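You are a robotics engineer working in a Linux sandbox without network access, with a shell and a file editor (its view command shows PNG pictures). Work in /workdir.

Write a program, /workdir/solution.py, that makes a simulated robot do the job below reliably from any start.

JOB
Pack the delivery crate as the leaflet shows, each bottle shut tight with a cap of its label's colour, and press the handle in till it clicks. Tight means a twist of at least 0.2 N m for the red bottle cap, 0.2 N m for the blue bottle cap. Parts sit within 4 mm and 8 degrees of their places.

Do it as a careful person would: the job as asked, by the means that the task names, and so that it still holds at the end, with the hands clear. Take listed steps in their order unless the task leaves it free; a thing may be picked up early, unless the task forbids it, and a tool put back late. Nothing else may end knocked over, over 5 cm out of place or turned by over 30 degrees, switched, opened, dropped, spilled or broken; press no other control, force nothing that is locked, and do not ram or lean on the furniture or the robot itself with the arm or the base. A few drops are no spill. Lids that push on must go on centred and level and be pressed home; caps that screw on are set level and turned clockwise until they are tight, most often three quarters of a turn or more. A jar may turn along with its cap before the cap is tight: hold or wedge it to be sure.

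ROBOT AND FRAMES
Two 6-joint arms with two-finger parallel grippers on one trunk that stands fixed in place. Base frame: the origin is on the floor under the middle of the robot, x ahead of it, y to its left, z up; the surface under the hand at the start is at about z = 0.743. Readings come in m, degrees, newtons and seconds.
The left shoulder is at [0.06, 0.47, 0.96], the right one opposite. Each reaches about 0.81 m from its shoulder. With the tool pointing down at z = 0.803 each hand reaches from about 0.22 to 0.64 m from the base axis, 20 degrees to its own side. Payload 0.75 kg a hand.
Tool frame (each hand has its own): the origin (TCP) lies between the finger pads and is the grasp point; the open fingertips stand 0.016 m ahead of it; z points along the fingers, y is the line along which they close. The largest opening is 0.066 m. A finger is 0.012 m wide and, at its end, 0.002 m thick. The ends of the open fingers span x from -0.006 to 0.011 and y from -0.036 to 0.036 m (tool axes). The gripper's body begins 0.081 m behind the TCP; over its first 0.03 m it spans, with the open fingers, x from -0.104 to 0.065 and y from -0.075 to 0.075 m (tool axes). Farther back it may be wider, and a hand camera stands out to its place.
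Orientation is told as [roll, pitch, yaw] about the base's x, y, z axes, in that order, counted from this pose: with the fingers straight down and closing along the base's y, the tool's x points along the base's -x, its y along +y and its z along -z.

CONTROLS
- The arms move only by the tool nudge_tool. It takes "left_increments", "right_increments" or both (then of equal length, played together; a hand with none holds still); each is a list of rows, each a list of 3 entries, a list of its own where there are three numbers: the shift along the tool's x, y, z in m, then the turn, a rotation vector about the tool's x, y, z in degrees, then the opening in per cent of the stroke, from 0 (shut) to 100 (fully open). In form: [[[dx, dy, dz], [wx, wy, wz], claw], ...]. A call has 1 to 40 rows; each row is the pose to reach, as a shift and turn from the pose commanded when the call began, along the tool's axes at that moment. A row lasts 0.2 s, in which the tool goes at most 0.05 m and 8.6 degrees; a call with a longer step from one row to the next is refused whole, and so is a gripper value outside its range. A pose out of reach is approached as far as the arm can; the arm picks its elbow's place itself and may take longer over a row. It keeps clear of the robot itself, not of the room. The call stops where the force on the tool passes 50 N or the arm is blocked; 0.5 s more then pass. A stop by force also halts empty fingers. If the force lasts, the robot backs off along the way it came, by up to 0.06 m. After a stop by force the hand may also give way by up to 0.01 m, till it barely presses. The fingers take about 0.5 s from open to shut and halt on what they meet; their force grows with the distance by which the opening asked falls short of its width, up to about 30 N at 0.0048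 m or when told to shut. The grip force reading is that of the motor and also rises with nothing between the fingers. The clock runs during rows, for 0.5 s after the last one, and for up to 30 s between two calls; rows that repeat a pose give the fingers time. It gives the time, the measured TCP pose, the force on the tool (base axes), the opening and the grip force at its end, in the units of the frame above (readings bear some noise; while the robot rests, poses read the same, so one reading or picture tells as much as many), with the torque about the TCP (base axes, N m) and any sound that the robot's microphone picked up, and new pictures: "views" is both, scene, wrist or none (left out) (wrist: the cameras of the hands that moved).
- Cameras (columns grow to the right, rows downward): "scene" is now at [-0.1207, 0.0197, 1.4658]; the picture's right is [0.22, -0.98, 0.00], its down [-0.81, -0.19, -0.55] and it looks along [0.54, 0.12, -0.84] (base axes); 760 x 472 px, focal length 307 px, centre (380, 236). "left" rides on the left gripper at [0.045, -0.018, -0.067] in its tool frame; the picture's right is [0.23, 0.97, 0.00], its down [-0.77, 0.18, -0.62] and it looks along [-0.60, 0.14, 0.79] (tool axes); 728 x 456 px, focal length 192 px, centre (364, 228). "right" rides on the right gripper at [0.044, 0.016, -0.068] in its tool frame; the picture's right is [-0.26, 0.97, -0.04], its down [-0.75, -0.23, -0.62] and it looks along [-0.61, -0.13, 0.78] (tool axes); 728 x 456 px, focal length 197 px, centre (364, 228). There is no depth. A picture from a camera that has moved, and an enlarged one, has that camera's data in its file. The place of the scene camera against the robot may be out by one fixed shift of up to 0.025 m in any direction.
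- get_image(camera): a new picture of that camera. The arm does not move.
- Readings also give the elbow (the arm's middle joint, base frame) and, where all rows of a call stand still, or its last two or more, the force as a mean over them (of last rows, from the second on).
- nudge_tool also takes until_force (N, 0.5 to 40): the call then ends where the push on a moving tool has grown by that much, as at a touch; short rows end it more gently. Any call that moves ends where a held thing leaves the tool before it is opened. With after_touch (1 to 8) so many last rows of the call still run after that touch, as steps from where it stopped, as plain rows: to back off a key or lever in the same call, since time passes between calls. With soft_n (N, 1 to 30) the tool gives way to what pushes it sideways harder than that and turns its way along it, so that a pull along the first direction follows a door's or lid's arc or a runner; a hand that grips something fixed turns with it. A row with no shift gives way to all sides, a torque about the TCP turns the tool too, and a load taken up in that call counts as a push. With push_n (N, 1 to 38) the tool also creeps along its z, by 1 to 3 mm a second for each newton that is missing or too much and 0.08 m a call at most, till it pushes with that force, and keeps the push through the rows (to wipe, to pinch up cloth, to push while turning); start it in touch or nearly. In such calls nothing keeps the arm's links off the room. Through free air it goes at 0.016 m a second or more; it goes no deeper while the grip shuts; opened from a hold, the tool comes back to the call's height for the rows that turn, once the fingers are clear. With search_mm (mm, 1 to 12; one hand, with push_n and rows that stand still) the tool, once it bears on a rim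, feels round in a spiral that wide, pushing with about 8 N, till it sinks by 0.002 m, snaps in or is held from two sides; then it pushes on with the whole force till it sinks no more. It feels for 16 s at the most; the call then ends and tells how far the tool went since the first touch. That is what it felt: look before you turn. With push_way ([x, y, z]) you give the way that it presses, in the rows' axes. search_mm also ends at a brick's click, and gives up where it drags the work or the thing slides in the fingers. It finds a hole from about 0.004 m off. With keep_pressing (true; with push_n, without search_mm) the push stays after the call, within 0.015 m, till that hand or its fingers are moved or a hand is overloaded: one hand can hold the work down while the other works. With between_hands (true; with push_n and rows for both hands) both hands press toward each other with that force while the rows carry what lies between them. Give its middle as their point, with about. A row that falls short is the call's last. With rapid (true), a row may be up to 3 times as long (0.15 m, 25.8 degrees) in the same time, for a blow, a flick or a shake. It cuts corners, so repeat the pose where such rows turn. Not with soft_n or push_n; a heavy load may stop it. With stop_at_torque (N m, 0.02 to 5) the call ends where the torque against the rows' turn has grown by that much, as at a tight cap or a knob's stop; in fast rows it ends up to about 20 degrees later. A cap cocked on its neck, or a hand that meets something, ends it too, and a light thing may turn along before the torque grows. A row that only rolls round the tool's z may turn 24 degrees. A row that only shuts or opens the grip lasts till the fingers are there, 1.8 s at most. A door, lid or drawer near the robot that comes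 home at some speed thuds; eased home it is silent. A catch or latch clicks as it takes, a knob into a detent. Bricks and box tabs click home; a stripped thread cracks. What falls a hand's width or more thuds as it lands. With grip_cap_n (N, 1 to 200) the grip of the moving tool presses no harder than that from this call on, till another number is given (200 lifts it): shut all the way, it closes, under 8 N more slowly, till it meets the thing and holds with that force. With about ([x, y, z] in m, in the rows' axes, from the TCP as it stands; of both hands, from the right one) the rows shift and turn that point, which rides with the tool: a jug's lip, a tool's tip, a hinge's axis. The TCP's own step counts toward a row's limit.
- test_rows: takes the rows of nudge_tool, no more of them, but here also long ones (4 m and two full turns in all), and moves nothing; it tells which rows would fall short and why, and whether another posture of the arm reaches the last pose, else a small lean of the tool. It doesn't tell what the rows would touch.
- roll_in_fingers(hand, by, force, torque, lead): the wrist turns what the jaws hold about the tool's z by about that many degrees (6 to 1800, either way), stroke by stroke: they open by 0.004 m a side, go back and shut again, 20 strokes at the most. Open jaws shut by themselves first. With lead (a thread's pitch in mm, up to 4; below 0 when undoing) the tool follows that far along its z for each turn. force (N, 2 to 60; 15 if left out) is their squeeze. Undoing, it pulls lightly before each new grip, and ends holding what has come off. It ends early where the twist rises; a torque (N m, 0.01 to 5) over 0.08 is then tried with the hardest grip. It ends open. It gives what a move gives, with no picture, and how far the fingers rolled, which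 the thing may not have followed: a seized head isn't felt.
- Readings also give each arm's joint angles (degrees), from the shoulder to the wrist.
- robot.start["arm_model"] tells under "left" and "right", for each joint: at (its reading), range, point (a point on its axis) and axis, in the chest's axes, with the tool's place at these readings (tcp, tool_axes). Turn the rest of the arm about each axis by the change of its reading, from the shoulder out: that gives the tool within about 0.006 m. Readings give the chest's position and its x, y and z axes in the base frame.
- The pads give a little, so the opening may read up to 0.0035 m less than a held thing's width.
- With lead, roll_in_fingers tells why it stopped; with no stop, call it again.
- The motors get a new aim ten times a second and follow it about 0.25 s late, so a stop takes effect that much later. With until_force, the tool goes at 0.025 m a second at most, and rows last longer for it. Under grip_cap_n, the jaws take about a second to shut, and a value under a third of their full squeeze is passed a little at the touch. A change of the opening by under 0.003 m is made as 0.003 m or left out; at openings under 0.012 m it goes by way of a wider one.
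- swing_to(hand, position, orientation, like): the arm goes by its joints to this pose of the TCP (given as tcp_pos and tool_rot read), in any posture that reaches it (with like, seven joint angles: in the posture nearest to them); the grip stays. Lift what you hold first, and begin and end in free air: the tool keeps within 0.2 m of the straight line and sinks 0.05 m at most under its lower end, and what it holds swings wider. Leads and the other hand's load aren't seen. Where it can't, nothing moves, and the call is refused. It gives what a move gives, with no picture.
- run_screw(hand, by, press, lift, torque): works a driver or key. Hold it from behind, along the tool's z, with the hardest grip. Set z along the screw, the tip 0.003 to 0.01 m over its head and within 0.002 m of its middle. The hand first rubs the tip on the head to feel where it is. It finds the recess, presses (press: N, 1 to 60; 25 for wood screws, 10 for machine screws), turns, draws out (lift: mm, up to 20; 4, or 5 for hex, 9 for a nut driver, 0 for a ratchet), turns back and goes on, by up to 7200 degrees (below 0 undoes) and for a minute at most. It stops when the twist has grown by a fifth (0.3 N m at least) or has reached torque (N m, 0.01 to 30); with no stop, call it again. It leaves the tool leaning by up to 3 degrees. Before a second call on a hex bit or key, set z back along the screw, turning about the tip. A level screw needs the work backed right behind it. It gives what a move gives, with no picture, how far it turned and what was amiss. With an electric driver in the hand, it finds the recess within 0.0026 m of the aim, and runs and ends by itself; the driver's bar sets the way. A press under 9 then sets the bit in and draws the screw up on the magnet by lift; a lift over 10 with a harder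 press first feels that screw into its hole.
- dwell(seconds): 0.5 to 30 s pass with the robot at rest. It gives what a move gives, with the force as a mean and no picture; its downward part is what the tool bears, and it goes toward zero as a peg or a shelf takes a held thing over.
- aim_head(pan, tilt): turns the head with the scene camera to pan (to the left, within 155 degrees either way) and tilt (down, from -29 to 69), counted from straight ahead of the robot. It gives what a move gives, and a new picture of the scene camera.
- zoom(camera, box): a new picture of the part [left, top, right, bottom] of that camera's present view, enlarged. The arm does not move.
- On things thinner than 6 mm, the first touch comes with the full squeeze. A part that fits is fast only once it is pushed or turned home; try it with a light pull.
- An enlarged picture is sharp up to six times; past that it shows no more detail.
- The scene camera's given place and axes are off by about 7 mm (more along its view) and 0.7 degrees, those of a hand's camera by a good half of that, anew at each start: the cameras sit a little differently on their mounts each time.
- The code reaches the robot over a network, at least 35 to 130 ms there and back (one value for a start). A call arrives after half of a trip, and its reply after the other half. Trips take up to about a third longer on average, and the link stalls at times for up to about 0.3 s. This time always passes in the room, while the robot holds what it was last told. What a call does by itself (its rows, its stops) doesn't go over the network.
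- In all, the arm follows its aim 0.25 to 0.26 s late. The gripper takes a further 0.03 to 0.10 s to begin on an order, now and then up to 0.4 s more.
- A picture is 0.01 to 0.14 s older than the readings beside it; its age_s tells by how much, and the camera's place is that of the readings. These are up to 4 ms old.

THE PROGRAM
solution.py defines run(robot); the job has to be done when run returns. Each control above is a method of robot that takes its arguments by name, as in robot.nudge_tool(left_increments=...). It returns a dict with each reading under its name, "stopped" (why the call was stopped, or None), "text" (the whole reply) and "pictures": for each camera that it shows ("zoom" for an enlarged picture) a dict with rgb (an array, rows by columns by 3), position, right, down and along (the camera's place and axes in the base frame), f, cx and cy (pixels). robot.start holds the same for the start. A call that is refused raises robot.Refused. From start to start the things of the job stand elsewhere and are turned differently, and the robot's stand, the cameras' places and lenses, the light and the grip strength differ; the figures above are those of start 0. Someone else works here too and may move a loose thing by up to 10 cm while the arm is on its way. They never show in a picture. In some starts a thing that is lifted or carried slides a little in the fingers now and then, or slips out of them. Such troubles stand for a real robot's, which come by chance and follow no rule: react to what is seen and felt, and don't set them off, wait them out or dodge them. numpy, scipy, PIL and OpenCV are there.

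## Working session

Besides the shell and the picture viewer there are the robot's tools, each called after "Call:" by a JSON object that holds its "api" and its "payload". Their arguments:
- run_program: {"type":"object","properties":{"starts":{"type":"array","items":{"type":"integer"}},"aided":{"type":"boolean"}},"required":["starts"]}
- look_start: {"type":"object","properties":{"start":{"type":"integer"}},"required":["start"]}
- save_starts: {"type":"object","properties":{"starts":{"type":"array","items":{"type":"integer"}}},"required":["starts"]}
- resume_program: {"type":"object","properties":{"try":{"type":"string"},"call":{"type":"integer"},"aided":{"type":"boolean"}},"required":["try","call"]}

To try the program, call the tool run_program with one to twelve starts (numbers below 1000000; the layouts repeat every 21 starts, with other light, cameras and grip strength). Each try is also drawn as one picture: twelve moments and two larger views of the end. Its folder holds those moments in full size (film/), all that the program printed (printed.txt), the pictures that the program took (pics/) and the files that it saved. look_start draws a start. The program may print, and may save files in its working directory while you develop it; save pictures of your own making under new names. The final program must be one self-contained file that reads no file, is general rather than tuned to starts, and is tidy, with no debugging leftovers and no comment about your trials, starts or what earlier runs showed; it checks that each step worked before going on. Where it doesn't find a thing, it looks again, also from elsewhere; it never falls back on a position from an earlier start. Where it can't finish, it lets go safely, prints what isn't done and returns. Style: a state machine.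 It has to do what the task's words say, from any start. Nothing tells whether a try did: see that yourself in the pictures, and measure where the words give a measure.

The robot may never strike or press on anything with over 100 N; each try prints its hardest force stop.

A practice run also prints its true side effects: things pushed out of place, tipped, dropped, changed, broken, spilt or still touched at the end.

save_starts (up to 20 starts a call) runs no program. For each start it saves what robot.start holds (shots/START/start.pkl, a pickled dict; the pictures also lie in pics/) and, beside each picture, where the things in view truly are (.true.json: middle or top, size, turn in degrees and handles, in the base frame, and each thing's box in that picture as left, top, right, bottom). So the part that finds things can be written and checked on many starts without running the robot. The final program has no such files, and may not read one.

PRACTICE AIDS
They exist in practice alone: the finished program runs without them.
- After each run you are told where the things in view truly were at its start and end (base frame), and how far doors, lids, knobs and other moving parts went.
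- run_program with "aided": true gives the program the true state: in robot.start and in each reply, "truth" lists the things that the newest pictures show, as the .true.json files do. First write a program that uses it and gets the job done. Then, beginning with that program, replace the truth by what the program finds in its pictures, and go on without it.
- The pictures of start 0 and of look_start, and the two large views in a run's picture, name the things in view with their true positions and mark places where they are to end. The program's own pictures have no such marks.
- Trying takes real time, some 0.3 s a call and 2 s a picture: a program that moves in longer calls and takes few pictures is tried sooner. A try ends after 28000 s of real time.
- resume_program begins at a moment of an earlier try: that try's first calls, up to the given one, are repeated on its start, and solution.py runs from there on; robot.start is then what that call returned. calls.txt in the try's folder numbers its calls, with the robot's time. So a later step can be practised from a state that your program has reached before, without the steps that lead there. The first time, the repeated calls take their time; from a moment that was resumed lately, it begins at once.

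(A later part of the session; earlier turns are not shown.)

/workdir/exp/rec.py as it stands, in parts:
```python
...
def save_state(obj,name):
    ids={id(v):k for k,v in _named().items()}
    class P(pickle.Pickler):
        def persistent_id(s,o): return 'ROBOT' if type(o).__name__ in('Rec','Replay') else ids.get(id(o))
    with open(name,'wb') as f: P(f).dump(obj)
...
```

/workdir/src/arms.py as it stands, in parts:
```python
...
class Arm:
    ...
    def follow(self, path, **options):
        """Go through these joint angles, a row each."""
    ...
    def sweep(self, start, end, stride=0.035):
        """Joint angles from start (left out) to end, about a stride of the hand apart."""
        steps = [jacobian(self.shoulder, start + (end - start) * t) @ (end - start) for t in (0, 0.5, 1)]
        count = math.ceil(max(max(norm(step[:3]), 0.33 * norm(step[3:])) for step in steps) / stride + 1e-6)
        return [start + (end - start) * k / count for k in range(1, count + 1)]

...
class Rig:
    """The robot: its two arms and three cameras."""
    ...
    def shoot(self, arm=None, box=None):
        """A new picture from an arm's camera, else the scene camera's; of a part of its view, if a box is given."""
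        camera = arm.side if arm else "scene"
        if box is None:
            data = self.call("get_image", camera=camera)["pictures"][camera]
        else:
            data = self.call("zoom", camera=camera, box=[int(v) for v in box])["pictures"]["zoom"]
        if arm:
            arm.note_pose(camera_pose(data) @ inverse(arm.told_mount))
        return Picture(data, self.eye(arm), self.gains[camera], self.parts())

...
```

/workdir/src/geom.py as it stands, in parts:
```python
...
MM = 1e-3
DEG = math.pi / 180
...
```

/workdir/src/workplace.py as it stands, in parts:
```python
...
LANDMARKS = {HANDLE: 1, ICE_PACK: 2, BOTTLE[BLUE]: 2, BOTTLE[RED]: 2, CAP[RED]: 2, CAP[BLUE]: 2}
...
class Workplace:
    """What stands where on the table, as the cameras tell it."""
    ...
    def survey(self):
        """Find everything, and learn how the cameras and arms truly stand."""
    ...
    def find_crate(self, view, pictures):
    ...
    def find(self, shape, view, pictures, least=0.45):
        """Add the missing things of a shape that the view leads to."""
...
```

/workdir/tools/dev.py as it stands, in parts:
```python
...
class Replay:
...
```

```bash
cd /workdir && cat src/planner.py src/job.py; cat build.sh exp/trace.py exp/rec.py exp/e8.py exp/e10.py
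```

```text
# ---------------------------------------------------------------- planning

def level_ways(count):
    return [rot(Z * k * math.pi / count)[:, 0] for k in range(count)]


# Where the pads may take each shape: the point between them (mm), the way they close, and the width there (mm).
PINCHES = {LONG_DIVIDER: [((0, 0, 34), Y, 6)],
           SHORT_DIVIDER: [((22 * s, 0, 35), Y, 6) for s in (-1, 1)],
           ICE_PACK: [((0, 0, 73), Y, 25.6), ((0, 0, 73), X, 53.6)],
           HANDLE: [((0, 0, 161.3), rot(X * angle * DEG) @ Z, 19.7) for angle in (-20, -10, 0, 10, 20, 90)],
           CRATE: [((0, 64.2 * s, 52), Y, 11.4) for s in (-1, 1)] + [((81.3 * s, 35 * t, 52), X, 11.1) for s in (-1, 1) for t in (-1, 1)],
           **{shape: [((0, 0, 126), way, 30) for way in level_ways(12)] for shape in BOTTLE.values()},
           **{shape: [((0, 0, 11), way, 35.4) for way in level_ways(12)] for shape in CAP.values()}}
STANDOFF = 0.05


@dataclass
class Carry:
    """How an arm takes a thing (grip is the hand's pose in its frame) and where it brings it."""
    arm: Arm
    thing: Body
    grip: np.ndarray
    width: float
    opening: float
    goal: Frame
    cost: float


def grips_for(thing):
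    """The hand's possible poses in a thing's frame, and the thing's width for each."""
    grips, widths = [], []
    for (point, way, width), sign in itertools.product(PINCHES[thing.shape], (-1, 1)):
        first = np.cross(way, X) if thing.shape is HANDLE else -Z
        for angle in range(0, 360, 180 if thing.shape is HANDLE else 10):
            along = rot(way * angle * DEG) @ first
            axes = np.c_[np.cross(sign * way, along), sign * way, along]
            grips.append(pose(np.multiply(point, MM * thing.scale) - axes @ PAD, axes))
            widths.append(width * MM * thing.scale)
    return np.array(grips), np.array(widths)


def strain(arm, poses, *rises):
    """What it costs an arm to hold these poses, and so much above them; without bound where it cannot."""
    worst = 0
    for rise in rises:
        q = arm.joints(pose(Z * rise) @ poses)
        room = np.minimum(q - JOINT_LOW, JOINT_HIGH - q)
        cost = np.exp(-np.abs(room) / (12 * DEG)).sum(-1) + 0.2 * q[..., 3] ** 2 + 0.03 * q[..., 5] ** 2
        worst = np.maximum(worst, np.where(room.min(-1) > 0, cost, np.inf))
    return worst + 1.5 * (1 + poses[..., 2, 2])


def backed_off(T, distance):
    return T @ pose(-Z * distance)


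def crowding(gap):
    return math.inf if gap < 0.5 * MM else 1.5 * math.exp(-gap / (4 * MM))


class Planner:
    """Chooses arms, grips and ways through the air."""

    def __init__(self, place):
        self.place = place

    def hand_gap(self, arm, T, opening, thing, others=()):
        """The gap around an open hand that comes up to T to take or leave a thing."""
        obstacles, gap = self.place.obstacles(arm, thing) + list(others), math.inf
        for distance in (0, 0.02, STANDOFF):
            if gap > 0:
                gap = min(gap, self.place.clearance(arm.gripper(Frame(backed_off(T, distance)), opening), obstacles))
        return gap

    def taking(self, arm, thing, grip, width):
        """The cost of the crowding around a grip, and the opening to come with."""
        T = thing.pose @ grip
        if min(thing.gap(part) for part in arm.gripper(Frame(T), width + 4 * MM)) < 1 * MM or width > STROKE - 6 * MM:
            return math.inf, STROKE
        best = math.inf, STROKE
        for play in (0.024, 0.014, 0.008):
            opening = min(width + play, STROKE)
            if crowding((opening - width) / 2) < best[0]:
                best = min(best, (crowding(self.hand_gap(arm, T, opening, thing)) + crowding((opening - width) / 2), opening))
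        return best

    def reaching(self, arm, poses, *rises):
        """The strain of these poses; without bound where the hand would be in the table."""
        corners = np.vstack([part.point(part.shape.corners) for part in arm.gripper(Frame(np.eye(4)), 0.03)])
        lowest = (poses[..., 2, :3] @ corners[ConvexHull(corners).vertices].T).min(-1) + poses[..., 2, 3]
        return np.where(lowest > self.place.table.T[2, 3], strain(arm, poses, *rises), np.inf)

    def carry(self, thing, goals, depth, extra_costs=0.0):
        """The best way to bring a thing down by depth into one of the goal frames, or None."""
        arms, (grips, widths) = self.place.rig.arms, grips_for(thing)
        ends = np.array([goal.pose for goal in goals])
        costs = np.full((len(arms), len(grips), len(goals)), np.inf)
        for a, arm in enumerate(arms):
            first = self.reaching(arm, thing.pose @ grips, 0, 0.03)
            rows = np.isfinite(first)
            costs[a, rows] = first[rows, None] + self.reaching(arm, ends @ grips[rows, None], 0, depth + 0.01) + extra_costs
        takings, best, tried = {}, None, 0
        for a, g, k in zip(*np.unravel_index(np.argsort(costs, axis=None), costs.shape)):
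            if costs[a, g, k] >= (best.cost if best else math.inf) or tried + len(takings) > (60 if best else 400):
                break
            if (a, g) not in takings:
                takings[a, g] = self.taking(arms[a], thing, grips[g], widths[g])
            cost = costs[a, g, k] + takings[a, g][0]
            if cost < (best.cost if best else math.inf):
                tried += 1
                cost += crowding(self.hand_gap(arms[a], ends[k] @ grips[g], widths[g] + 0.008, thing))
                if cost < (best.cost if best else math.inf):
                    best = Carry(arms[a], thing, grips[g], widths[g], takings[a, g][1], goals[k], cost)
        return best

    def gap_at(self, arm, q, obstacles):
        hand = Frame(arm.tool(q))
        movers = arm.gripper(hand, max(arm.width, arm.opening)) + arm.limbs(q)[1:]
        if arm.load:
            movers.append(Body(arm.load.shape, arm.load.T, hand, arm.load.scale))
        return self.place.clearance(movers, obstacles)

    def route(self, arm, end):
        """Joint angles that lead the arm through free air to those of end, no higher than needed."""
        def raised(q, level, retreat):
            T = arm.tool(q)
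            inward = unit((arm.shoulder - T[:3, 3]) * (1, 1, 0))
            return arm.joints(shifted(T, Z * max(0, level - T[2, 3]) + inward * retreat)).clip(JOINT_LOW, JOINT_HIGH)

        obstacles, checked = self.place.obstacles(arm), {}
        ends = [(arm.tool(q)[:3, 3], self.gap_at(arm, q, obstacles)) for q in (arm.q, end)]

        def is_free(q):
            wanted = min(gap - 1.5 * MM + 0.08 * norm(arm.tool(q)[:3, 3] - point) for point, gap in ends)
            return self.gap_at(arm, q, obstacles) >= min(wanted, 0.01)

        def leg_is_free(a, b):
            key = tuple(np.r_[a, b].round(4))
            if key not in checked:
                steps = arm.sweep(a, b, 0.012)
                checked[key] = all(is_free(q) for k in (2, 0, 1, 3) for q in steps[k::4])
            return checked[key]

        lowest = min(point[2] for point, _ in ends)
        for retreat, level in itertools.product((0, 0.1), np.arange(lowest, max(1.1, lowest + 0.1), 0.02)):
            corners = [arm.q, raised(arm.q, level, 0), raised(arm.q, level, retreat),
                       raised(end, level, retreat), raised(end, level, 0), end]
            legs = [(a, b) for a, b in zip(corners, corners[1:]) if np.abs(a - b).max() > 1e-4]
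            if all(leg_is_free(a, b) for a, b in legs):
                return [q for a, b in legs for q in arm.sweep(a, b) + [b]] or [end]
        raise Setback(f"the {arm.side} arm has no free way")


# ---------------------------------------------------------------- the job

@dataclass(eq=False)
class Seat:
    """A place that the leaflet shows: in mm on the crate or on another seat's thing, and how deep the part goes in."""
    shape: Shape
    at: tuple
    yaw: float
    depth: float
    host: "Seat" = None
    thing: Body = None
    done: bool = False


def leaflet():
    """The leaflet's steps in their order, each with its seats."""
    bottles = [Seat(BOTTLE[colour], (48 * end, 30.8 * s, FLOOR), 0, 56) for colour, end in ((RED, -1), (BLUE, 1)) for s in (-1, 1)]
    return [[Seat(LONG_DIVIDER, (0, 0, FLOOR), 0, 55)],
            [Seat(SHORT_DIVIDER, (17 * s, 0, FLOOR), 90 * DEG, 55) for s in (-1, 1)],
            [Seat(ICE_PACK, (0, 30.8 * s, FLOOR), 90 * DEG, 56) for s in (-1, 1)],
            bottles,
            [Seat(CAP[bottle.shape.colour], (0, 0, 127), 0, 11, bottle) for bottle in bottles],
            [Seat(HANDLE, (0, 0, 27), 0, 32)]]


def slip_spread(shape, first=False):
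    """How a held thing may lie off its supposed pose, in the tool's axes."""
    flat = np.r_[3 * MM, 0.3 * MM * first, 3 * MM, 0.6 * DEG * first, 4 * DEG, 0.4 * DEG * first]
    return flat if shape in DIVIDERS else np.maximum(flat, loose(0.5 * MM, 2 * DEG))


class Job:
    """The state machine. Each state is a method that gives the next one."""

    def __init__(self, robot):
        self.rig = Rig(robot)
        self.place = Workplace(self.rig)
        self.planner = Planner(self.place)
        self.steps, self.seat, self.carry = leaflet(), None, None

    @property
    def arm(self):
        return self.carry.arm

    @property
    def mm(self):
        return MM * self.place.crate.scale

    def host_of(self, seat):
        return seat.host.thing if seat.host else self.place.crate

    def goals_for(self, seat):
        count = seat.shape.symmetry or 24
        return [Frame(upright(*np.multiply(seat.at, self.mm), seat.yaw + 2 * math.pi * k / count), self.host_of(seat))
                for k in range(count)]

    def loose_things(self, shape):
        seated = [seat.thing for step in self.steps for seat in step]
        return [thing for thing in self.place.all_of(shape) if thing not in seated]

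    def travel(self, arm, q):
        reply = arm.follow(self.planner.route(arm, q))
        if reply["stopped"]:
            raise Setback(f"the {arm.side} arm was stopped: {reply['stopped']}")

    def park(self, arm):
        if np.abs(arm.q - arm.home).max() > 3 * DEG:
            self.travel(arm, arm.home)

    def hand_at(self, height, offset=np.zeros(6)):
        """The hand's pose that holds the load so high over its goal."""
        return nudged(shifted(self.carry.goal.pose, Z * height), offset) @ inverse(self.arm.load.T)

    def load_offset(self):
        return step_to(self.carry.goal.pose, self.carry.thing.pose)

    def survey(self):
        for arm in self.rig.arms:
            arm.follow(arm.sweep(arm.q, arm.home))
        self.place.survey()
        return self.plan

    def plan(self):
        seats = next(filter(None, ([seat for seat in step if not seat.done] for step in self.steps)), None)
        if not seats:
            return None
        options = {}
        for seat in seats:
            carries = [self.planner.carry(thing, self.goals_for(seat), seat.depth * self.mm) for thing in self.loose_things(seat.shape)]
            if any(carries):
                options[seat] = min(filter(None, carries), key=lambda carry: carry.cost)
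        if not options:
            raise Setback("no plan")
        self.seat = max(options, key=lambda seat: options[seat].cost)
        self.carry = options[self.seat]
        return self.approach

    def approach(self):
        arm, thing = self.arm, self.carry.thing
        self.park(self.rig.other(arm))
        arm.opening = self.carry.opening
        self.travel(arm, arm.joints(backed_off(thing.pose @ self.carry.grip, STANDOFF)))
        self.place.correct(arm, self.place.look(arm, thing), {thing: sliding(3 * MM, 3 * DEG, 1 * MM)})
        return self.grasp

    def grasp(self):
        arm, thing = self.arm, self.carry.thing
        T = thing.pose @ self.carry.grip
        arm.glide(backed_off(T, 0.03), T, speed=0.04)
        arm.set_jaws(0)
        if not -4.5 * MM < arm.width - self.carry.width < 2.5 * MM:
            raise Setback(f"the fingers missed the {thing.shape.name}")
        thing.put(thing.pose, arm.hand)
        thing.T[1, 3] -= apply(thing.T @ self.carry.grip, PAD)[1]
        arm.load = thing
        arm.glide(shifted(arm.hand.T, 0.025 * Z), speed=0.05)
        self.place.correct(arm, self.place.look(arm, thing), {thing: slip_spread(thing.shape, True)})
        return self.bring

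    def bring(self):
        self.travel(self.arm, self.arm.joints(self.hand_at(self.seat.depth * self.mm + 0.012)))
        return self.insert

    def look_at_load(self):
        arm, host = self.arm, self.host_of(self.seat)
        freedoms = {self.place.crate: sliding(2 * MM, 1 * DEG), host: sliding(2 * MM, 1 * DEG), arm.load: slip_spread(arm.load.shape)}
        self.place.correct(arm, self.place.look(arm, arm.load, host), freedoms)

    def insert(self):
        arm, depth = self.arm, self.seat.depth * self.mm
        self.look_at_load()
        arm.glide(self.hand_at(depth + 4 * MM), speed=0.02)
        arm.glide(self.hand_at(depth - 10 * MM), speed=0.015)
        self.look_at_load()
        if self.load_offset()[2] > depth - 5 * MM:
            raise Setback("blocked")
        arm.glide(self.hand_at(0), speed=0.03)
        arm.glide(self.hand_at(-8 * MM), speed=0.02)
        self.look_at_load()
        return self.release

    def release(self):
        arm, thing = self.arm, self.carry.thing
        arm.follow([arm.q] * 2)
        thing.put(thing.pose, self.carry.goal.parent)
        thing.T = upright(*thing.T[:3, 3], yaw_of(thing.T))
        arm.load = None
        arm.set_jaws(self.carry.width + 0.01)
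        arm.glide(backed_off(arm.hand.T, STANDOFF), speed=0.06)
        self.place.correct(arm, self.place.look(arm, thing), {self.place.crate: sliding(1 * MM, 0.5 * DEG), thing: sliding(1 * MM, 1 * DEG, 3 * MM)})
        self.seat.thing, self.seat.done = thing, True
        return self.plan
#!/bin/bash
# build.sh            -> final solution.py ; build.sh eN -> dev build with exp/rec.py and exp/eN.py
cd /workdir
cat $(for m in $(cat src/ORDER); do echo src/$m.py; done) > solution.py
if [ -n "$1" ]; then cat exp/rec.py tools/common.py >> solution.py; for e in "$@"; do cat exp/$e.py >> solution.py; done; fi
python3 -m py_compile solution.py && wc -l solution.py

# ---- dev tracing: writes trace.txt, overlays and state pickles
def T_(*a): print(_R.n,*a,file=_TR,flush=True)
def short(b): return ''.join(x[0] for x in b.shape.name.upper().split())
def instrument(R,job,pics=True,out='trace.txt'):
    global _R,_TR; _R=R; _TR=open(out,'w') if out else sys.stdout
    np.set_printoptions(precision=1,floatmode='fixed')
    oc,og,oj=Workplace.correct,Arm.follow,Arm.set_jaws
    def off(): return rel(job.carry.thing,job.carry.goal.pose)
    def correct(w,arm,P,fr,*a,**k):
        before={t:t.T for t in fr}; tr=arm.trim; r=oc(w,arm,P,fr,*a,**k)
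        T_('  fit',*['%s%s %.2f'%(short(t),step_to(np.eye(4),inverse(before[t])@t.T)/UN,support(t,P,w.things)[0]) for t in fr],'trim',step_to(tr,arm.trim)[:3]/MM,('off %s'%off()) if job.carry and norm(off()[:3])<100 else '')
        if pics: cv2.imwrite('a%d.jpg'%R.n,np.hstack([overlay(p,w.things,w.things)[:456] for p in P]),[cv2.IMWRITE_JPEG_QUALITY,92])
        return r
    def follow(a,path,**k):
        r=og(a,path,**k)
        if r['stopped'] or extra(r) or a.load and norm(off()[:3])<100: T_('  move','off',off() if a.load else '','F',a.force,'w %.1f'%(a.width/MM),r['stopped'] or '',*extra(r))
        return r
    def set_jaws(a,o,**k):
        r=oj(a,o,**k); T_('  jaws %.1f -> %.1f'%(o/MM,a.width/MM),r['stopped'] or '',*extra(r)); return r
    Workplace.correct,Arm.follow,Arm.set_jaws=correct,follow,set_jaws
def drive(R,job,state,stop=lambda job,state:False,save=True):
    while state and not stop(job,state):
        if save: save_state((job,state.__name__),'s%d.pkl'%R.n)
        c=job.carry
        T_(state.__name__,*([c.arm.side,short(c.thing),'cost %.1f open %.0f'%(c.cost,c.opening/MM),'tilt %.0f %.0f'%(180-lean_of(c.thing.pose@c.grip)/DEG,180-lean_of(c.goal.pose@c.grip)/DEG),job.seat and job.seat.at] if state.__name__=='approach' else []))
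        try: state=state()
        except Setback as e: T_('SETBACK',e); print(R.n,'SETBACK',e); break
    if save and state: save_state((job,state.__name__),'s%d.pkl'%R.n)
    print('end',R.n,'%.0fs'%(time.time()-R.t0))
def resume(robot,run,n):
    R=Rec(robot); R.n=n; job,name=load_state(f'/workdir/runs/{run}/s{n}.pkl',R); instrument(R,job); return R,job,getattr(job,name)

# ---- dev harness: records calls, saves/restores state
import pickle, time, sys, types, io, os
np.set_printoptions(suppress=True,linewidth=200,precision=2)
def _slim(r):
    r=dict(r)
    if r.get('pictures'): r['pictures']={k:{**v,'rgb':cv2.imencode('.png',v['rgb'],[cv2.IMWRITE_PNG_COMPRESSION,1])[1]} for k,v in r['pictures'].items()}
    return r
class Rec:
    def __init__(s,robot):
        s.r=robot; s.start=robot.start; s.Refused=robot.Refused; s.n=0; s.f=open('log.pkl','wb'); s.truth=robot.start.get('truth'); s.last=robot.start; s.t0=time.time()
        pickle.dump(('start',{},_slim(robot.start)),s.f)
    def __getattr__(s,n):
        def f(**k):
            try: r=getattr(s.r,n)(**k)
            except s.Refused as e:
                pickle.dump((n,k,{'refused':str(e)}),s.f); s.f.flush(); s.n+=1; raise
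            s.n+=1
            if r.get('truth'): s.truth=r['truth']
            if 'time' in r: s.last=r
            pickle.dump((n,k,_slim(r)),s.f); s.f.flush(); return r
        return f
def _named():
    d={}
    for k,v in list(globals().items()):
        if isinstance(v,type) and v.__module__==Frame.__module__ or isinstance(v,Shape): d[k]=v
        elif isinstance(v,dict) and k.isupper(): d.update({f'{k}[{a}]':b for a,b in v.items() if isinstance(b,Shape)})
    return d
def save_state(obj,name):
    ids={id(v):k for k,v in _named().items()}
    class P(pickle.Pickler):
        def persistent_id(s,o): return 'ROBOT' if type(o).__name__ in('Rec','Replay') else ids.get(id(o))
    with open(name,'wb') as f: P(f).dump(obj)
def load_state(name,robot=None):
    d=_named(); d['ROBOT']=robot
    class U(pickle.Unpickler):
        def persistent_load(s,k): return d[k]
    return U(open(name,'rb')).load()
def extra(r): return [l for l in r['text'].split('\n') if l and not l.startswith(('left','right','chest','head','time'))]
UN=np.r_[[MM]*3,[DEG]*3]
def shots(name,w,pics,bodies=None):
    sheet([overlay(p,bodies or w.things,w.things) for p in pics],len(pics),name+'.png')
def rel(b,T): return step_to(np.eye(4),inverse(T)@b.pose)/UN
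def run(robot):
    R=Rec(robot); rig=Rig(R); w=Workplace(rig)
    for a in rig.arms: a.follow(a.sweep(a.q,a.home))
    w.survey(); print(R.n,R.last['time'],len(w.things),w.crate.scale,time.time()-R.t0)
    save_state(w,'w.pkl')
def run(robot):
    R=Rec(robot); R.n=39; w=load_state('/workdir/runs/013_start3/w.pkl',R)
    job=Job.__new__(Job); job.rig,job.place,job.planner=w.rig,w,Planner(w); job.steps,job.seat,job.carry=leaflet(),None,None
    instrument(R,job); drive(R,job,job.plan,lambda j,s:all(x.done for x in j.steps[3]))
```

```bash
cd /workdir && cat tools/dev.py tools/common.py tools/t16.py tools/t20.py tools/t22.py; ls runs tools exp; du -sh runs; df -h . | tail -1
```

```text
import sys,pickle,os,time,json
sys.path.insert(0,'/workdir/tools')
for _m in open('/workdir/src/ORDER').read().split():
    exec(compile(open(f'/workdir/src/{_m}.py').read(),f'src/{_m}.py','exec'))
np.set_printoptions(suppress=True,linewidth=200,precision=2)
exec(open('/workdir/tools/common.py').read())
exec(open('/workdir/exp/rec.py').read())
def read_log(run):
    f=open(f'/workdir/runs/{run}/log.pkl','rb'); L=[]
    while True:
        try: L.append(pickle.load(f))
        except (EOFError,pickle.UnpicklingError): return L
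def fat(r):
    r=dict(r)
    if r.get('pictures'): r['pictures']={k:{**v,'rgb':cv2.imdecode(v['rgb'],1)} for k,v in r['pictures'].items()}
    return r
class Diverged(BaseException): pass
class Replay:
    class Refused(Exception): pass
    def __init__(s,run,n=0): s.L=read_log(run); s.n=n; s.start=s.last=fat(s.L[0][2]); s.truth=s.start.get('truth'); s.t0=time.time()
    def __getattr__(s,n):
        def f(**k):
            s.n+=1
            if s.n>=len(s.L) or s.L[s.n][0]!=n: raise Diverged((s.n,n))
            r=fat(s.L[s.n][2])
            if 'refused' in r: raise s.Refused(r['refused'])
            if r.get('truth'): s.truth=r['truth']
            if 'time' in r: s.last=r
            return r
        return f
exec(open('/workdir/exp/trace.py').read())
def replay(run,n,first=None):
    import glob
    first=min(int(os.path.basename(f)[1:-4]) for f in glob.glob(f'/workdir/runs/{run}/s[0-9]*.pkl')) if first is None else first
    R=Replay(run,n-first); job,name=load_state(f'/workdir/runs/{run}/s{n}.pkl',R); return R,job,getattr(job,name)
SCALES=np.array([1.,1.057,0.93,0.972,0.936,1.027,0.94,0.954,1.02,1.007,1.021,0.953,0.908,0.915,0.941,0.968,0.915,0.924,0.93,1.051,0.926])*1.024
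TRUE_SHAPES={'long divider':LONG_DIVIDER,'short divider':SHORT_DIVIDER,'ice pack':ICE_PACK,'black coffee bottle':BOTTLE[RED],'milk coffee bottle':BOTTLE[BLUE],'red bottle cap':CAP[RED],'blue bottle cap':CAP[BLUE],'carrying handle':HANDLE,'delivery crate':CRATE,'slotted stand':STAND}
def true_bodies(things,s):
    out=[]
    for t in things:
        if t['name'] not in TRUE_SHAPES: continue
        sh=TRUE_SHAPES[t['name']]; yaw=t['yaw']*DEG+(math.pi/2 if sh is ICE_PACK else 0)
        R=rot(Z*yaw)
        if sh is HANDLE and t['tilt']>45: R=R@rot(X*math.pi/2)
        p=np.array(t['centre'])-R@sh.middle*s
        if sh is not HANDLE: p[2]=t['foot_top_z'][0]+0.0003
        out.append(Body(sh,pose(p,R),scale=s))
    return out
def overlay(pic,bodies,scene,k=1,gain=1.5,reach=2.5):
    im=cv2.resize(np.clip(pic.rgb*gain*100/pic.level,0,255).astype(np.uint8)[...,::-1],None,fx=k,fy=k,interpolation=cv2.INTER_CUBIC)
    for b in bodies:
        o=Outline(b,pic,scene,2000)
        if not len(o.local): continue
        px=pic.project(b.point(o.local))[0]; off,sure=o.match(reach)
        for p,f,s,bd in zip(px,off,sure,o.border):
            c=((0,255,0) if bd else (255,255,0)) if s>0.2 and abs(f)<1.5 else (255,0,255)
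            q=np.round((p+0.5)*k-0.5).astype(int)
            im[q[1]:q[1]+1+(k>1),q[0]:q[0]+1+(k>1)]=c
    return im
def sheet(ims,cols,name,sc=1):
    ims=[cv2.resize(i,None,fx=sc,fy=sc,interpolation=cv2.INTER_AREA) for i in ims]
    h=max(i.shape[0] for i in ims);w=max(i.shape[1] for i in ims)
    ims=[cv2.copyMakeBorder(i,0,h-i.shape[0],0,w-i.shape[1],0) for i in ims]
    while len(ims)%cols: ims.append(np.zeros_like(ims[0]))
    cv2.imwrite(name,np.vstack([np.hstack(ims[i:i+cols]) for i in range(0,len(ims),cols)]))
SH={'left':np.array([.06,.47,.96]),'right':np.array([.06,-.47,.96])}
def load(s,run='007'):
    L=pickle.load(open(f'runs/{run}_start{s}/log.pkl','rb')); T={}
    for _,_,r in L:
        for t in r.get('truth') or []:
            if not any(k[0]==t['name'] and norm(np.subtract(k[1],t['centre']))<.01 for k in T): T[(t['name'],tuple(t['centre']))]=t
    return L,list(T.values())
from dev import *
from multiprocessing import Pool
import types
V=pickle.load(open('tmp/views.pkl','rb'))
def overview(L):
    ds=[L[i][2]['pictures']['zoom'] for i in range(4,8)]; d0=ds[0]; im=np.zeros((960,1540,3),np.uint8)
    for d in ds:
        u,v=round(d0['cx']-d['cx']),round(d0['cy']-d['cy']); im[v:v+472,u:u+760]=d['rgb']
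    return {**d0,'rgb':cv2.resize(im[:936,:1512],None,fx=.5,fy=.5,interpolation=cv2.INTER_AREA),'f':d0['f']/2,'cx':d0['cx']/2,'cy':d0['cy']/2}
def prep(s):
    L,T=load(s); B=true_bodies(T,SCALES[s])
    rig=Rig(types.SimpleNamespace(start=L[0][2])); w=Workplace(rig)
    def rd(i):
        for a in rig.arms: a.read(L[i][2])
    rd(3); d=overview(L); rig.head=Frame(camera_pose(d)); g=Picture(d,rig.head,1,rig.parts()).colour_cast(.74)
    W=Picture(d,rig.head,g,rig.parts()); tiles=[Picture(L[i][2]['pictures']['zoom'],rig.head,g,rig.parts()) for i in range(4,8)]
    tours={}
    for a in rig.arms:
        tours[a]=[]; idx=[i for i,(n,k,r) in enumerate(L) if i and a.side in r.get('pictures',{}) and r[a.side+'_grip_width']>.06][:6]
        for i in idx:
            rd(i); d=L[i][2]['pictures'][a.side]
            if i==idx[0]: g=Picture(d,a.eye,1,rig.parts()).colour_cast(.74)
            tours[a].append((Picture(d,a.eye,g,rig.parts()),a.q))
    rd(3)
    return w,B,W,tiles,tours
def one(s):
    w,B,W,tiles,tours=prep(s); t0=time.time()
    try: views=w.learn(W,tiles,tours)
    except Setback as e: print(s,e); return
    pairs=[(b,min([t for t in B if t.shape is b.shape] or [b],key=lambda t:norm(t.middle-b.middle))) for b in w.things]
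    off=np.median([b.middle-t.middle for b,t in pairs],0)
    out='%d v%d ag %.2f/%.2f sc %.3f off %s'%(s,len(views),np.mean([w.agreement(v) for v in views]),min(w.agreement(v) for v in views),w.crate.scale/SCALES[s],(off/MM).round(0))
    c=np.mean([t.middle for b,t in pairs],0); a=np.median([np.cross(t.middle-c,b.middle-t.middle-off)[2]/norm(t.middle-c)**2 for b,t in pairs]); out+=' yaw %.1f'%(a/DEG)
    D=np.array([b.middle-t.middle-np.cross(Z*a,t.middle-c) for b,t in pairs]); D-=np.median(D,0)
    for (b,t),d in zip(pairs,D):
        e=norm(d)/MM; su=support(b,sharpest(tiles+views,b.middle),w.things)[0]
        if e>2.5 or su<.55: out+=' %s %.2f!%d'%(''.join(x[0] for x in b.shape.name.upper().split()),su,e)
    print(out,'MISSING '+str(m) if (m:=[sh.name for sh in KIT if len(w.all_of(sh))<KIT[sh]]) else '','%.0fs'%(time.time()-t0),flush=True)
if __name__=='__main__': Pool(2).map(one,[int(a) for a in sys.argv[1:]] or range(21),1)
from dev import *
un=np.r_[[DEG]*6,[MM]*6,[DEG]*3]; np.set_printoptions(precision=1)
R=Replay('013_start3'); rig=Rig(R); w=Workplace(rig); M0=[a.mount for a in rig.arms]
for a in rig.arms: a.follow(a.sweep(a.q,a.home))
K={}
def learn(s,o,t,tours): K.update(o=o,t=t,tours=tours)
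ol=Workplace.learn; Workplace.learn=learn; w.survey(); tiles=K['t']; tours=K['tours']
views=ol(w,K['o'],tiles,tours)
def rep(tag):
    print(tag,'table %.1f scale %.4f'%(w.table.T[2,3]/MM,w.crate.scale/SCALES[3]),'ag',np.array([w.agreement(v)*100 for v in views]).round())
    for a in rig.arms: print('  ',a.linkage.errors/un)
print([step_to(m,a.mount)/UN for m,a in zip(M0,rig.arms)]); rep('first')
for k in range(1):
    U=[Unknown(rig.head,loose(.015,DEG)),Unknown(w.table,np.r_[.01*Z,0,0,0]),UnknownScale(w.things,.02)]+[Unknown(t,sliding(5*MM,3*DEG,2*MM*(t.shape in DIVIDERS))) for t in w.things]
    U+=[UnknownLinkage(a.linkage,[(v.eye.parent,q) for v,q in tours[a]]) for a in rig.arms]
    C=fit(tiles+views,w.things,U,w.things,(3,2,1,1),120); rep(k)
print(np.sqrt(np.diag(C))[-30:-15]*Linkage.SPREAD/un, np.sqrt(C[6,6])*10,np.sqrt(C[7,7])*2)
for v in views:
    h=v.eye.parent; T=h.T.copy(); fit([v],w.things,[Unknown(h,loose(.01,DEG))],w.things,(4,2,1,1)); print(step_to(T,h.T)/UN,round(w.agreement(v),2))
ims=[]
for a in rig.arms:
    p=Picture({**rig.lenses[a.side],'rgb':np.mean([v.rgb/v.level for v,q in tours[a]],0)*130},a.eye,1,[]); ims.append(overlay(p,a.parts()[:2],a.parts()[:2],2,2)[300:900,200:1256])
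sheet(ims,2,'tmp/d6.png',.9)
from t16 import *
un=np.r_[[DEG]*6,[MM]*6,[DEG]*3]; np.set_printoptions(precision=1)
def go(s):
    R=Replay('013_start%d'%s); rig=Rig(R); w=Workplace(rig)
    for a in rig.arms: a.follow(a.sweep(a.q,a.home))
    K={}
    ol=Workplace.learn; Workplace.learn=lambda s,o,t,tours:K.update(o=o,t=t,tours=tours); w.survey(); Workplace.learn=ol
    w2,B,W,tiles,tours=prep(s); w2.learn(W,tiles,tours); out=[]
    for a,b in zip(rig.arms,w2.rig.arms):
        out.append(b.linkage.errors/un)
        for v,q in K['tours'][a]:
            h=v.eye.parent; T=h.T=b.linkage.tool(q); v.eye.T=b.mount; a0=w2.agreement(v)
            fit([v],w2.things,[Unknown(h,loose(.01,DEG))],w2.things,(6,4,2,1,1)); out.append('%s %s %.2f %.2f'%((q/DEG).round(),step_to(T,h.T)/UN,a0,w2.agreement(v)))
    return out
for o in Pool(2).map(go,[3,12]): print(*o,sep='\n')
exp:
base.py
e1.py
e10.py
e2.py
e3.py
e4.py
e5.py
e6.py
e7.py
e8.py
e9.py
rec.py
trace.py

runs:
003_start0
005_start0
006_start0
007_start0
007_start1
007_start10
007_start11
007_start12
007_start13
007_start14
007_start15
007_start16
007_start17
007_start18
007_start19
007_start2
007_start20
007_start3
007_start4
007_start5
007_start6
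007_start7
007_start8
007_start9
008_start11
008_start12
008_start13
008_start14
008_start15
008_start16
008_start17
008_start18
008_start19
008_start20
009_start0
009_start4
009_start9
010_start0
011_start1
012_start5
013_start12
013_start3
014_start3
015_start3

tools:
bundle.py
common.py
dev.py
dump.py
jerr.py
layouts.py
mont.py
reach.py
shapefit.py
t1.py
t10.py
t11.py
t12.py
t13.py
t14.py
t15.py
t16.py
t17.py
t18.py
t19.py
t2.py
t20.py
t21.py
t22.py
t3.py
t4.py
t5.py
t6.py
t7.py
t8.py
t9.py
1.5G	runs
/dev/vda        252G  3.0G   79G   4% /
```

View /workdir/start0/pics/000_scene.png

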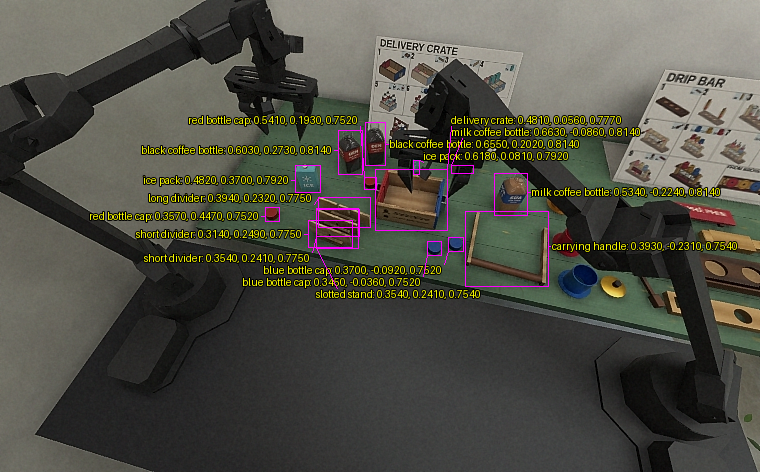

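View /workdir/tmp/layouts.png

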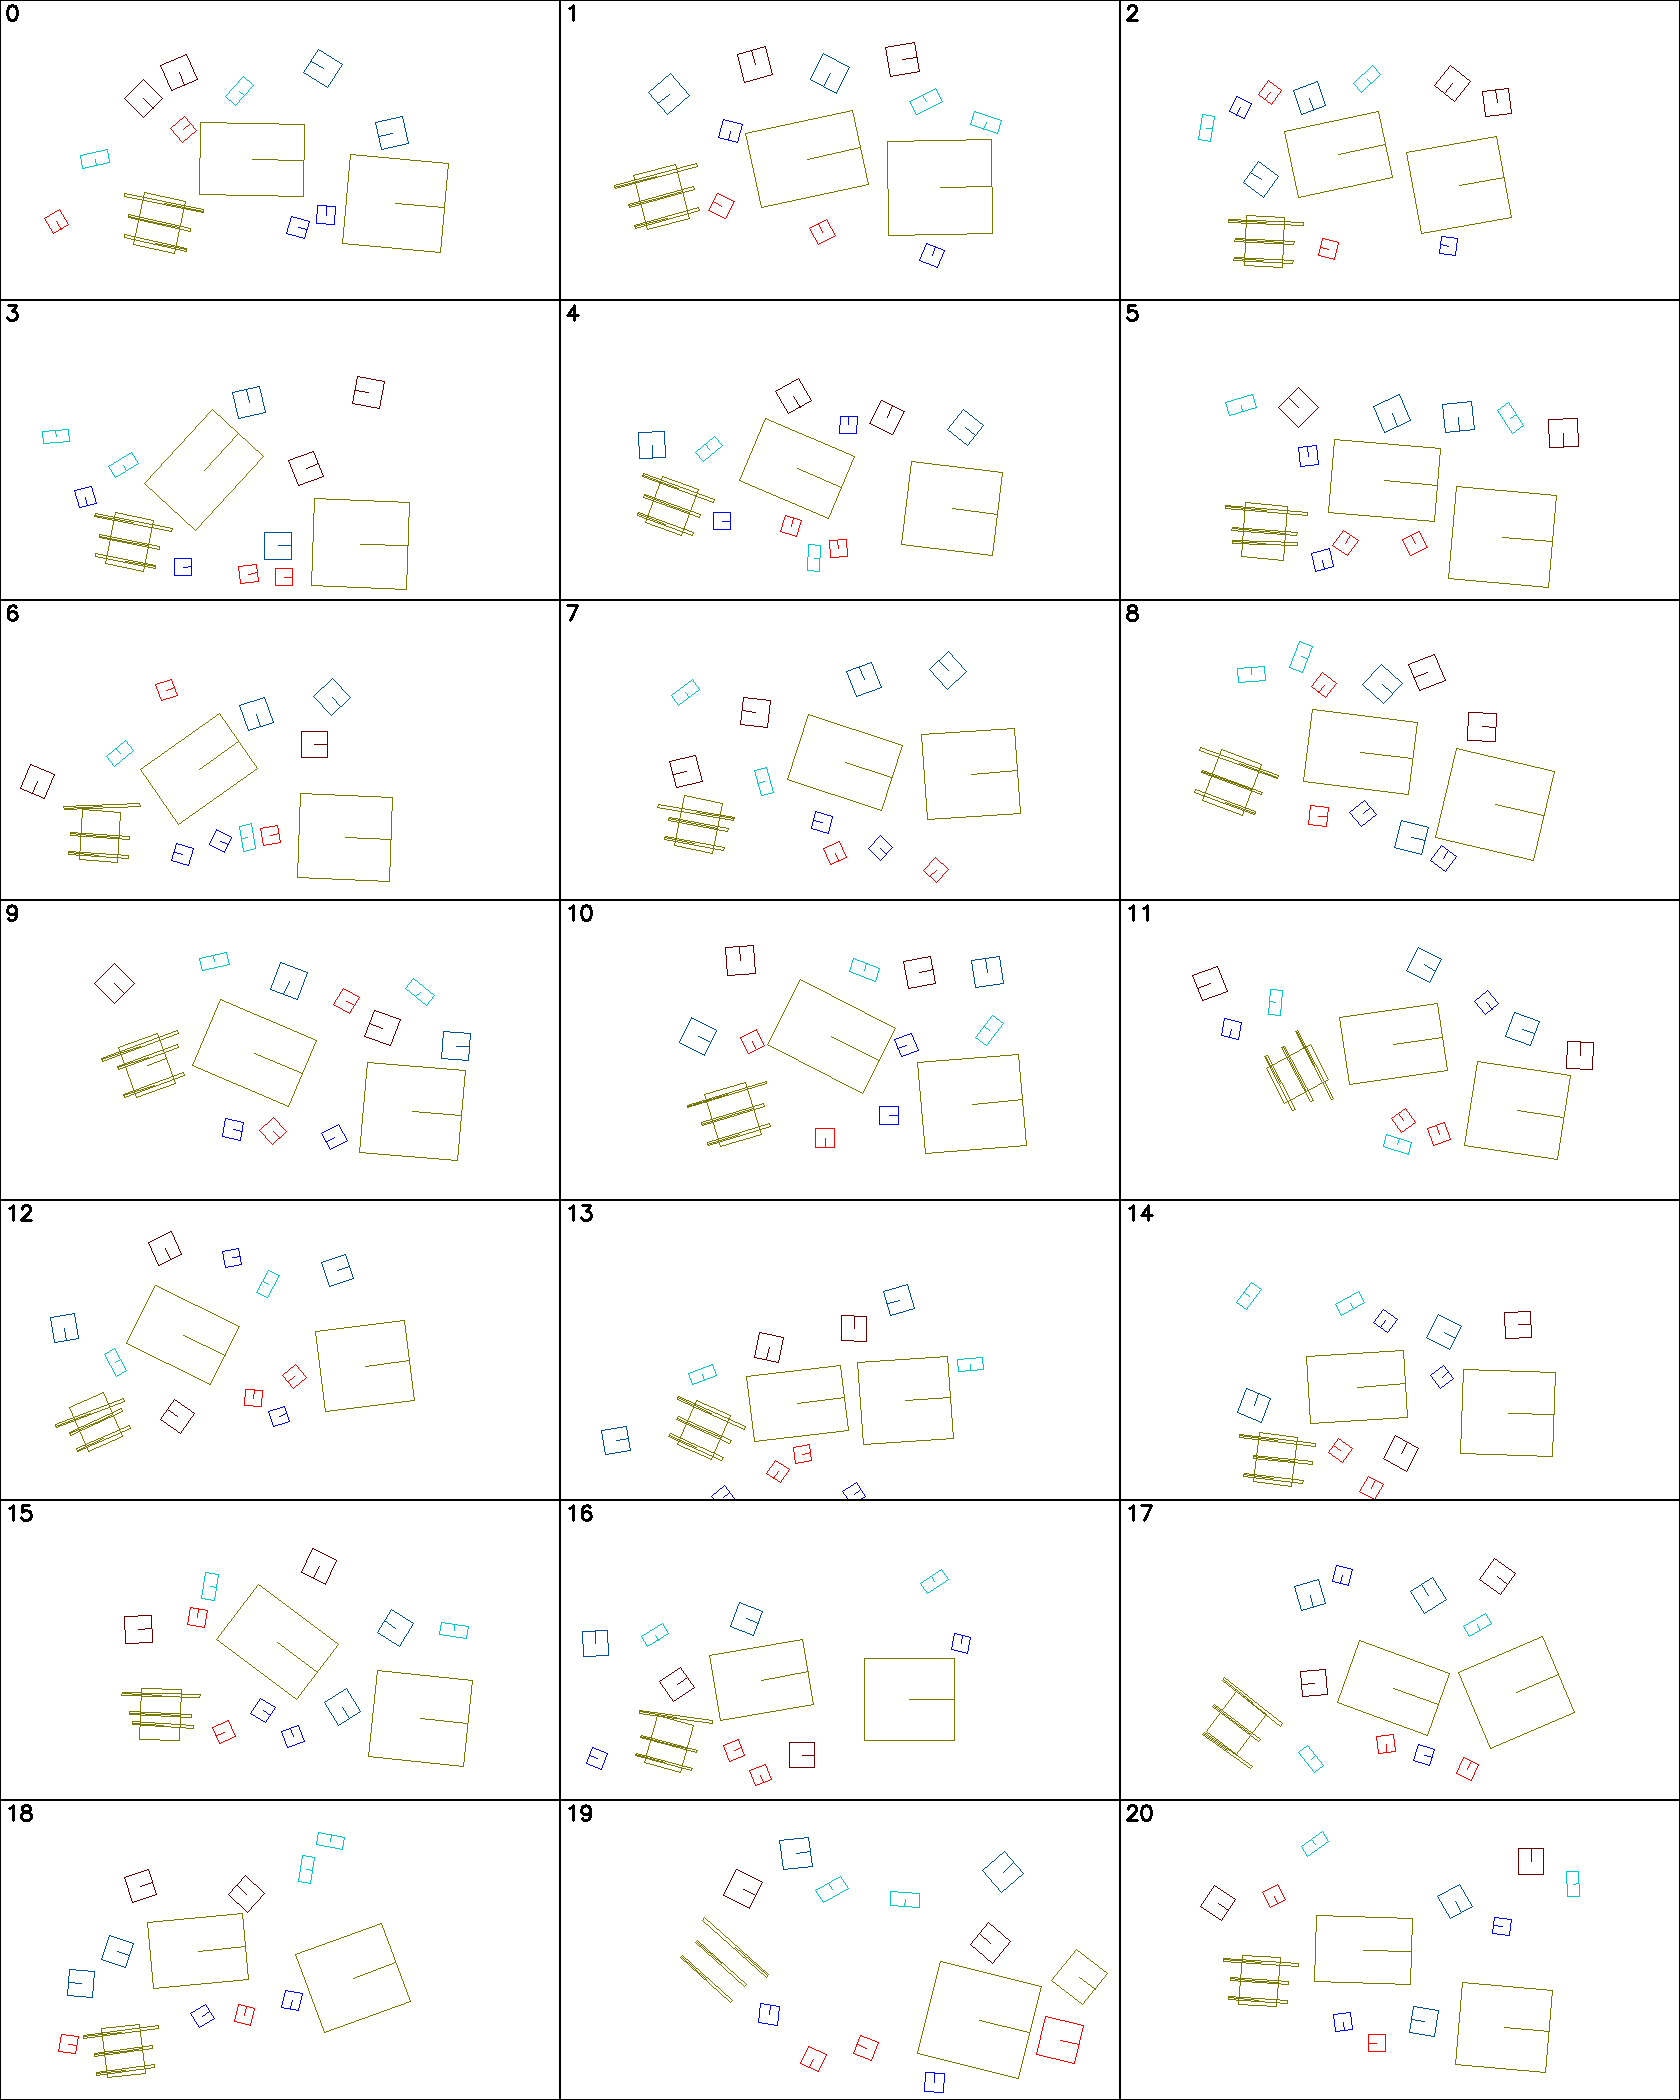

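```bash
cd /workdir && export OMP_NUM_THREADS=1 OPENBLAS_NUM_THREADS=1 && time python3 tools/t20.py
```

```text
[array([-5.1, -1.9, -0.6, -0.1, -0.1,  0.1]), array([-2.5, -0.5,  7. , -0.1, -0.1,  0.2])]
first table 744.4 scale 0.9920 ag [77. 80. 83. 81. 72. 85. 67. 63. 67. 84. 81. 78.]
   [-0.1  0.5 -0.7 -0.3 -0.2 -0.6  4.1 -1.2 -2.3 -1.7 -0.  -5.6  0.2 -0.1 -0. ]
   [ 0.2  1.3 -1.4 -2.9  0.2 -1.6 -3.8  1.1  2.2 -0.2 -0.5 -4.2 -0.2  0.1 -0. ]
0 table 744.9 scale 0.9945 ag [76. 79. 83. 80. 72. 85. 70. 66. 65. 86. 81. 78.]
   [-0.1  0.2 -0.6 -0.4 -0.1 -0.6  4.4 -1.4 -3.  -1.7 -0.1 -5.5  0.3 -0.  -0. ]
   [ 0.3  1.4 -1.5 -3.   0.2 -1.5 -4.3  0.7  3.   0.3 -0.5 -5.  -0.2 -0.1 -0. ]
[0.2 0.  0.1 0.  0.1 0.3 1.7 1.3 1.1 0.1 0.1 0.3 0.  0.  0.3] 1.1876444761925422 0.05858250780303888
[ 0.8 -0.4  0.1  0.1  0.3  0.4] 0.81
[ 0.6 -0.2 -0.6  0.   0.2  0.1] 0.79
[ 0.1  0.1  0.3 -0.1  0.  -0. ] 0.84
[ 1.7 -0.6  0.   0.2  0.3 -0.4] 0.83
[-0.2 -0.8  0.2  0.3  0.1 -0.4] 0.82
[ 0.9  0.3  0.1 -0.1  0.3  0.1] 0.87
[-3.6  1.2 -4.3 -0.  -0.3 -0.4] 0.84
[-5.8  1.7 -1.1  0.1 -0.5 -0.3] 0.7
[-1.9 -2.5  0.6  0.4 -0.4 -0.3] 0.69
[ 1.1 -0.4 -0.1 -0.   0.1  0.1] 0.86
[-0.  -2.4 -0.6  0.4 -0.   0.2] 0.81
[-0.6 -0.7 -4.   0.5 -0.  -0.2] 0.87
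real	1m12.328s
user	1m12.147s
sys	0m0.148s
```

```bash
cd /workdir && export OMP_NUM_THREADS=1 OPENBLAS_NUM_THREADS=1 && cat > tools/t23.py <<'E'
from dev import *
from multiprocessing import Pool
un=np.r_[[DEG]*6,[MM]*6,[DEG]*3]; np.set_printoptions(precision=1)
def prep(s):
    R=Replay('013_start%d'%s); rig=Rig(R); w=Workplace(rig)
    for a in rig.arms: a.follow(a.sweep(a.q,a.home))
    K={}
    ol=Workplace.learn; Workplace.learn=lambda s,o,t,tours:K.update(o=o,t=t,tours=tours); w.survey(); Workplace.learn=ol
    w.find_crate(K['o'],K['t'])
    for sh in LANDMARKS: w.find(sh,K['o'],K['t'],least=.6)
    save_state((w,K),'tmp/pre%d.pkl'%s)
    print(s,[(round(r['pictures'][c]['age_s'],2)) for n,k,r in R.L if n=='get_image' for c in r['pictures'] if 'age_s' in r['pictures'][c]], [k for k in R.L[-2][2]['pictures'].get('right',{})])
Pool(2).map(prep,[3,12])
E
time python3 tools/t23.py
```

```text
12 [0.05, 0.03, 0.02, 0.04, 0.03, 0.03, 0.03, 0.04, 0.05, 0.03, 0.03, 0.05, 0.02, 0.05, 0.02] ['position', 'right', 'down', 'along', 'f', 'cx', 'cy', 'age_s', 'rgb']
3 [0.13, 0.13, 0.14, 0.14, 0.12, 0.13, 0.11, 0.12, 0.13, 0.12, 0.13, 0.14, 0.14, 0.12, 0.13] ['position', 'right', 'down', 'along', 'f', 'cx', 'cy', 'age_s', 'rgb']
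real	0m13.413s
user	0m24.044s
sys	0m0.243s
```

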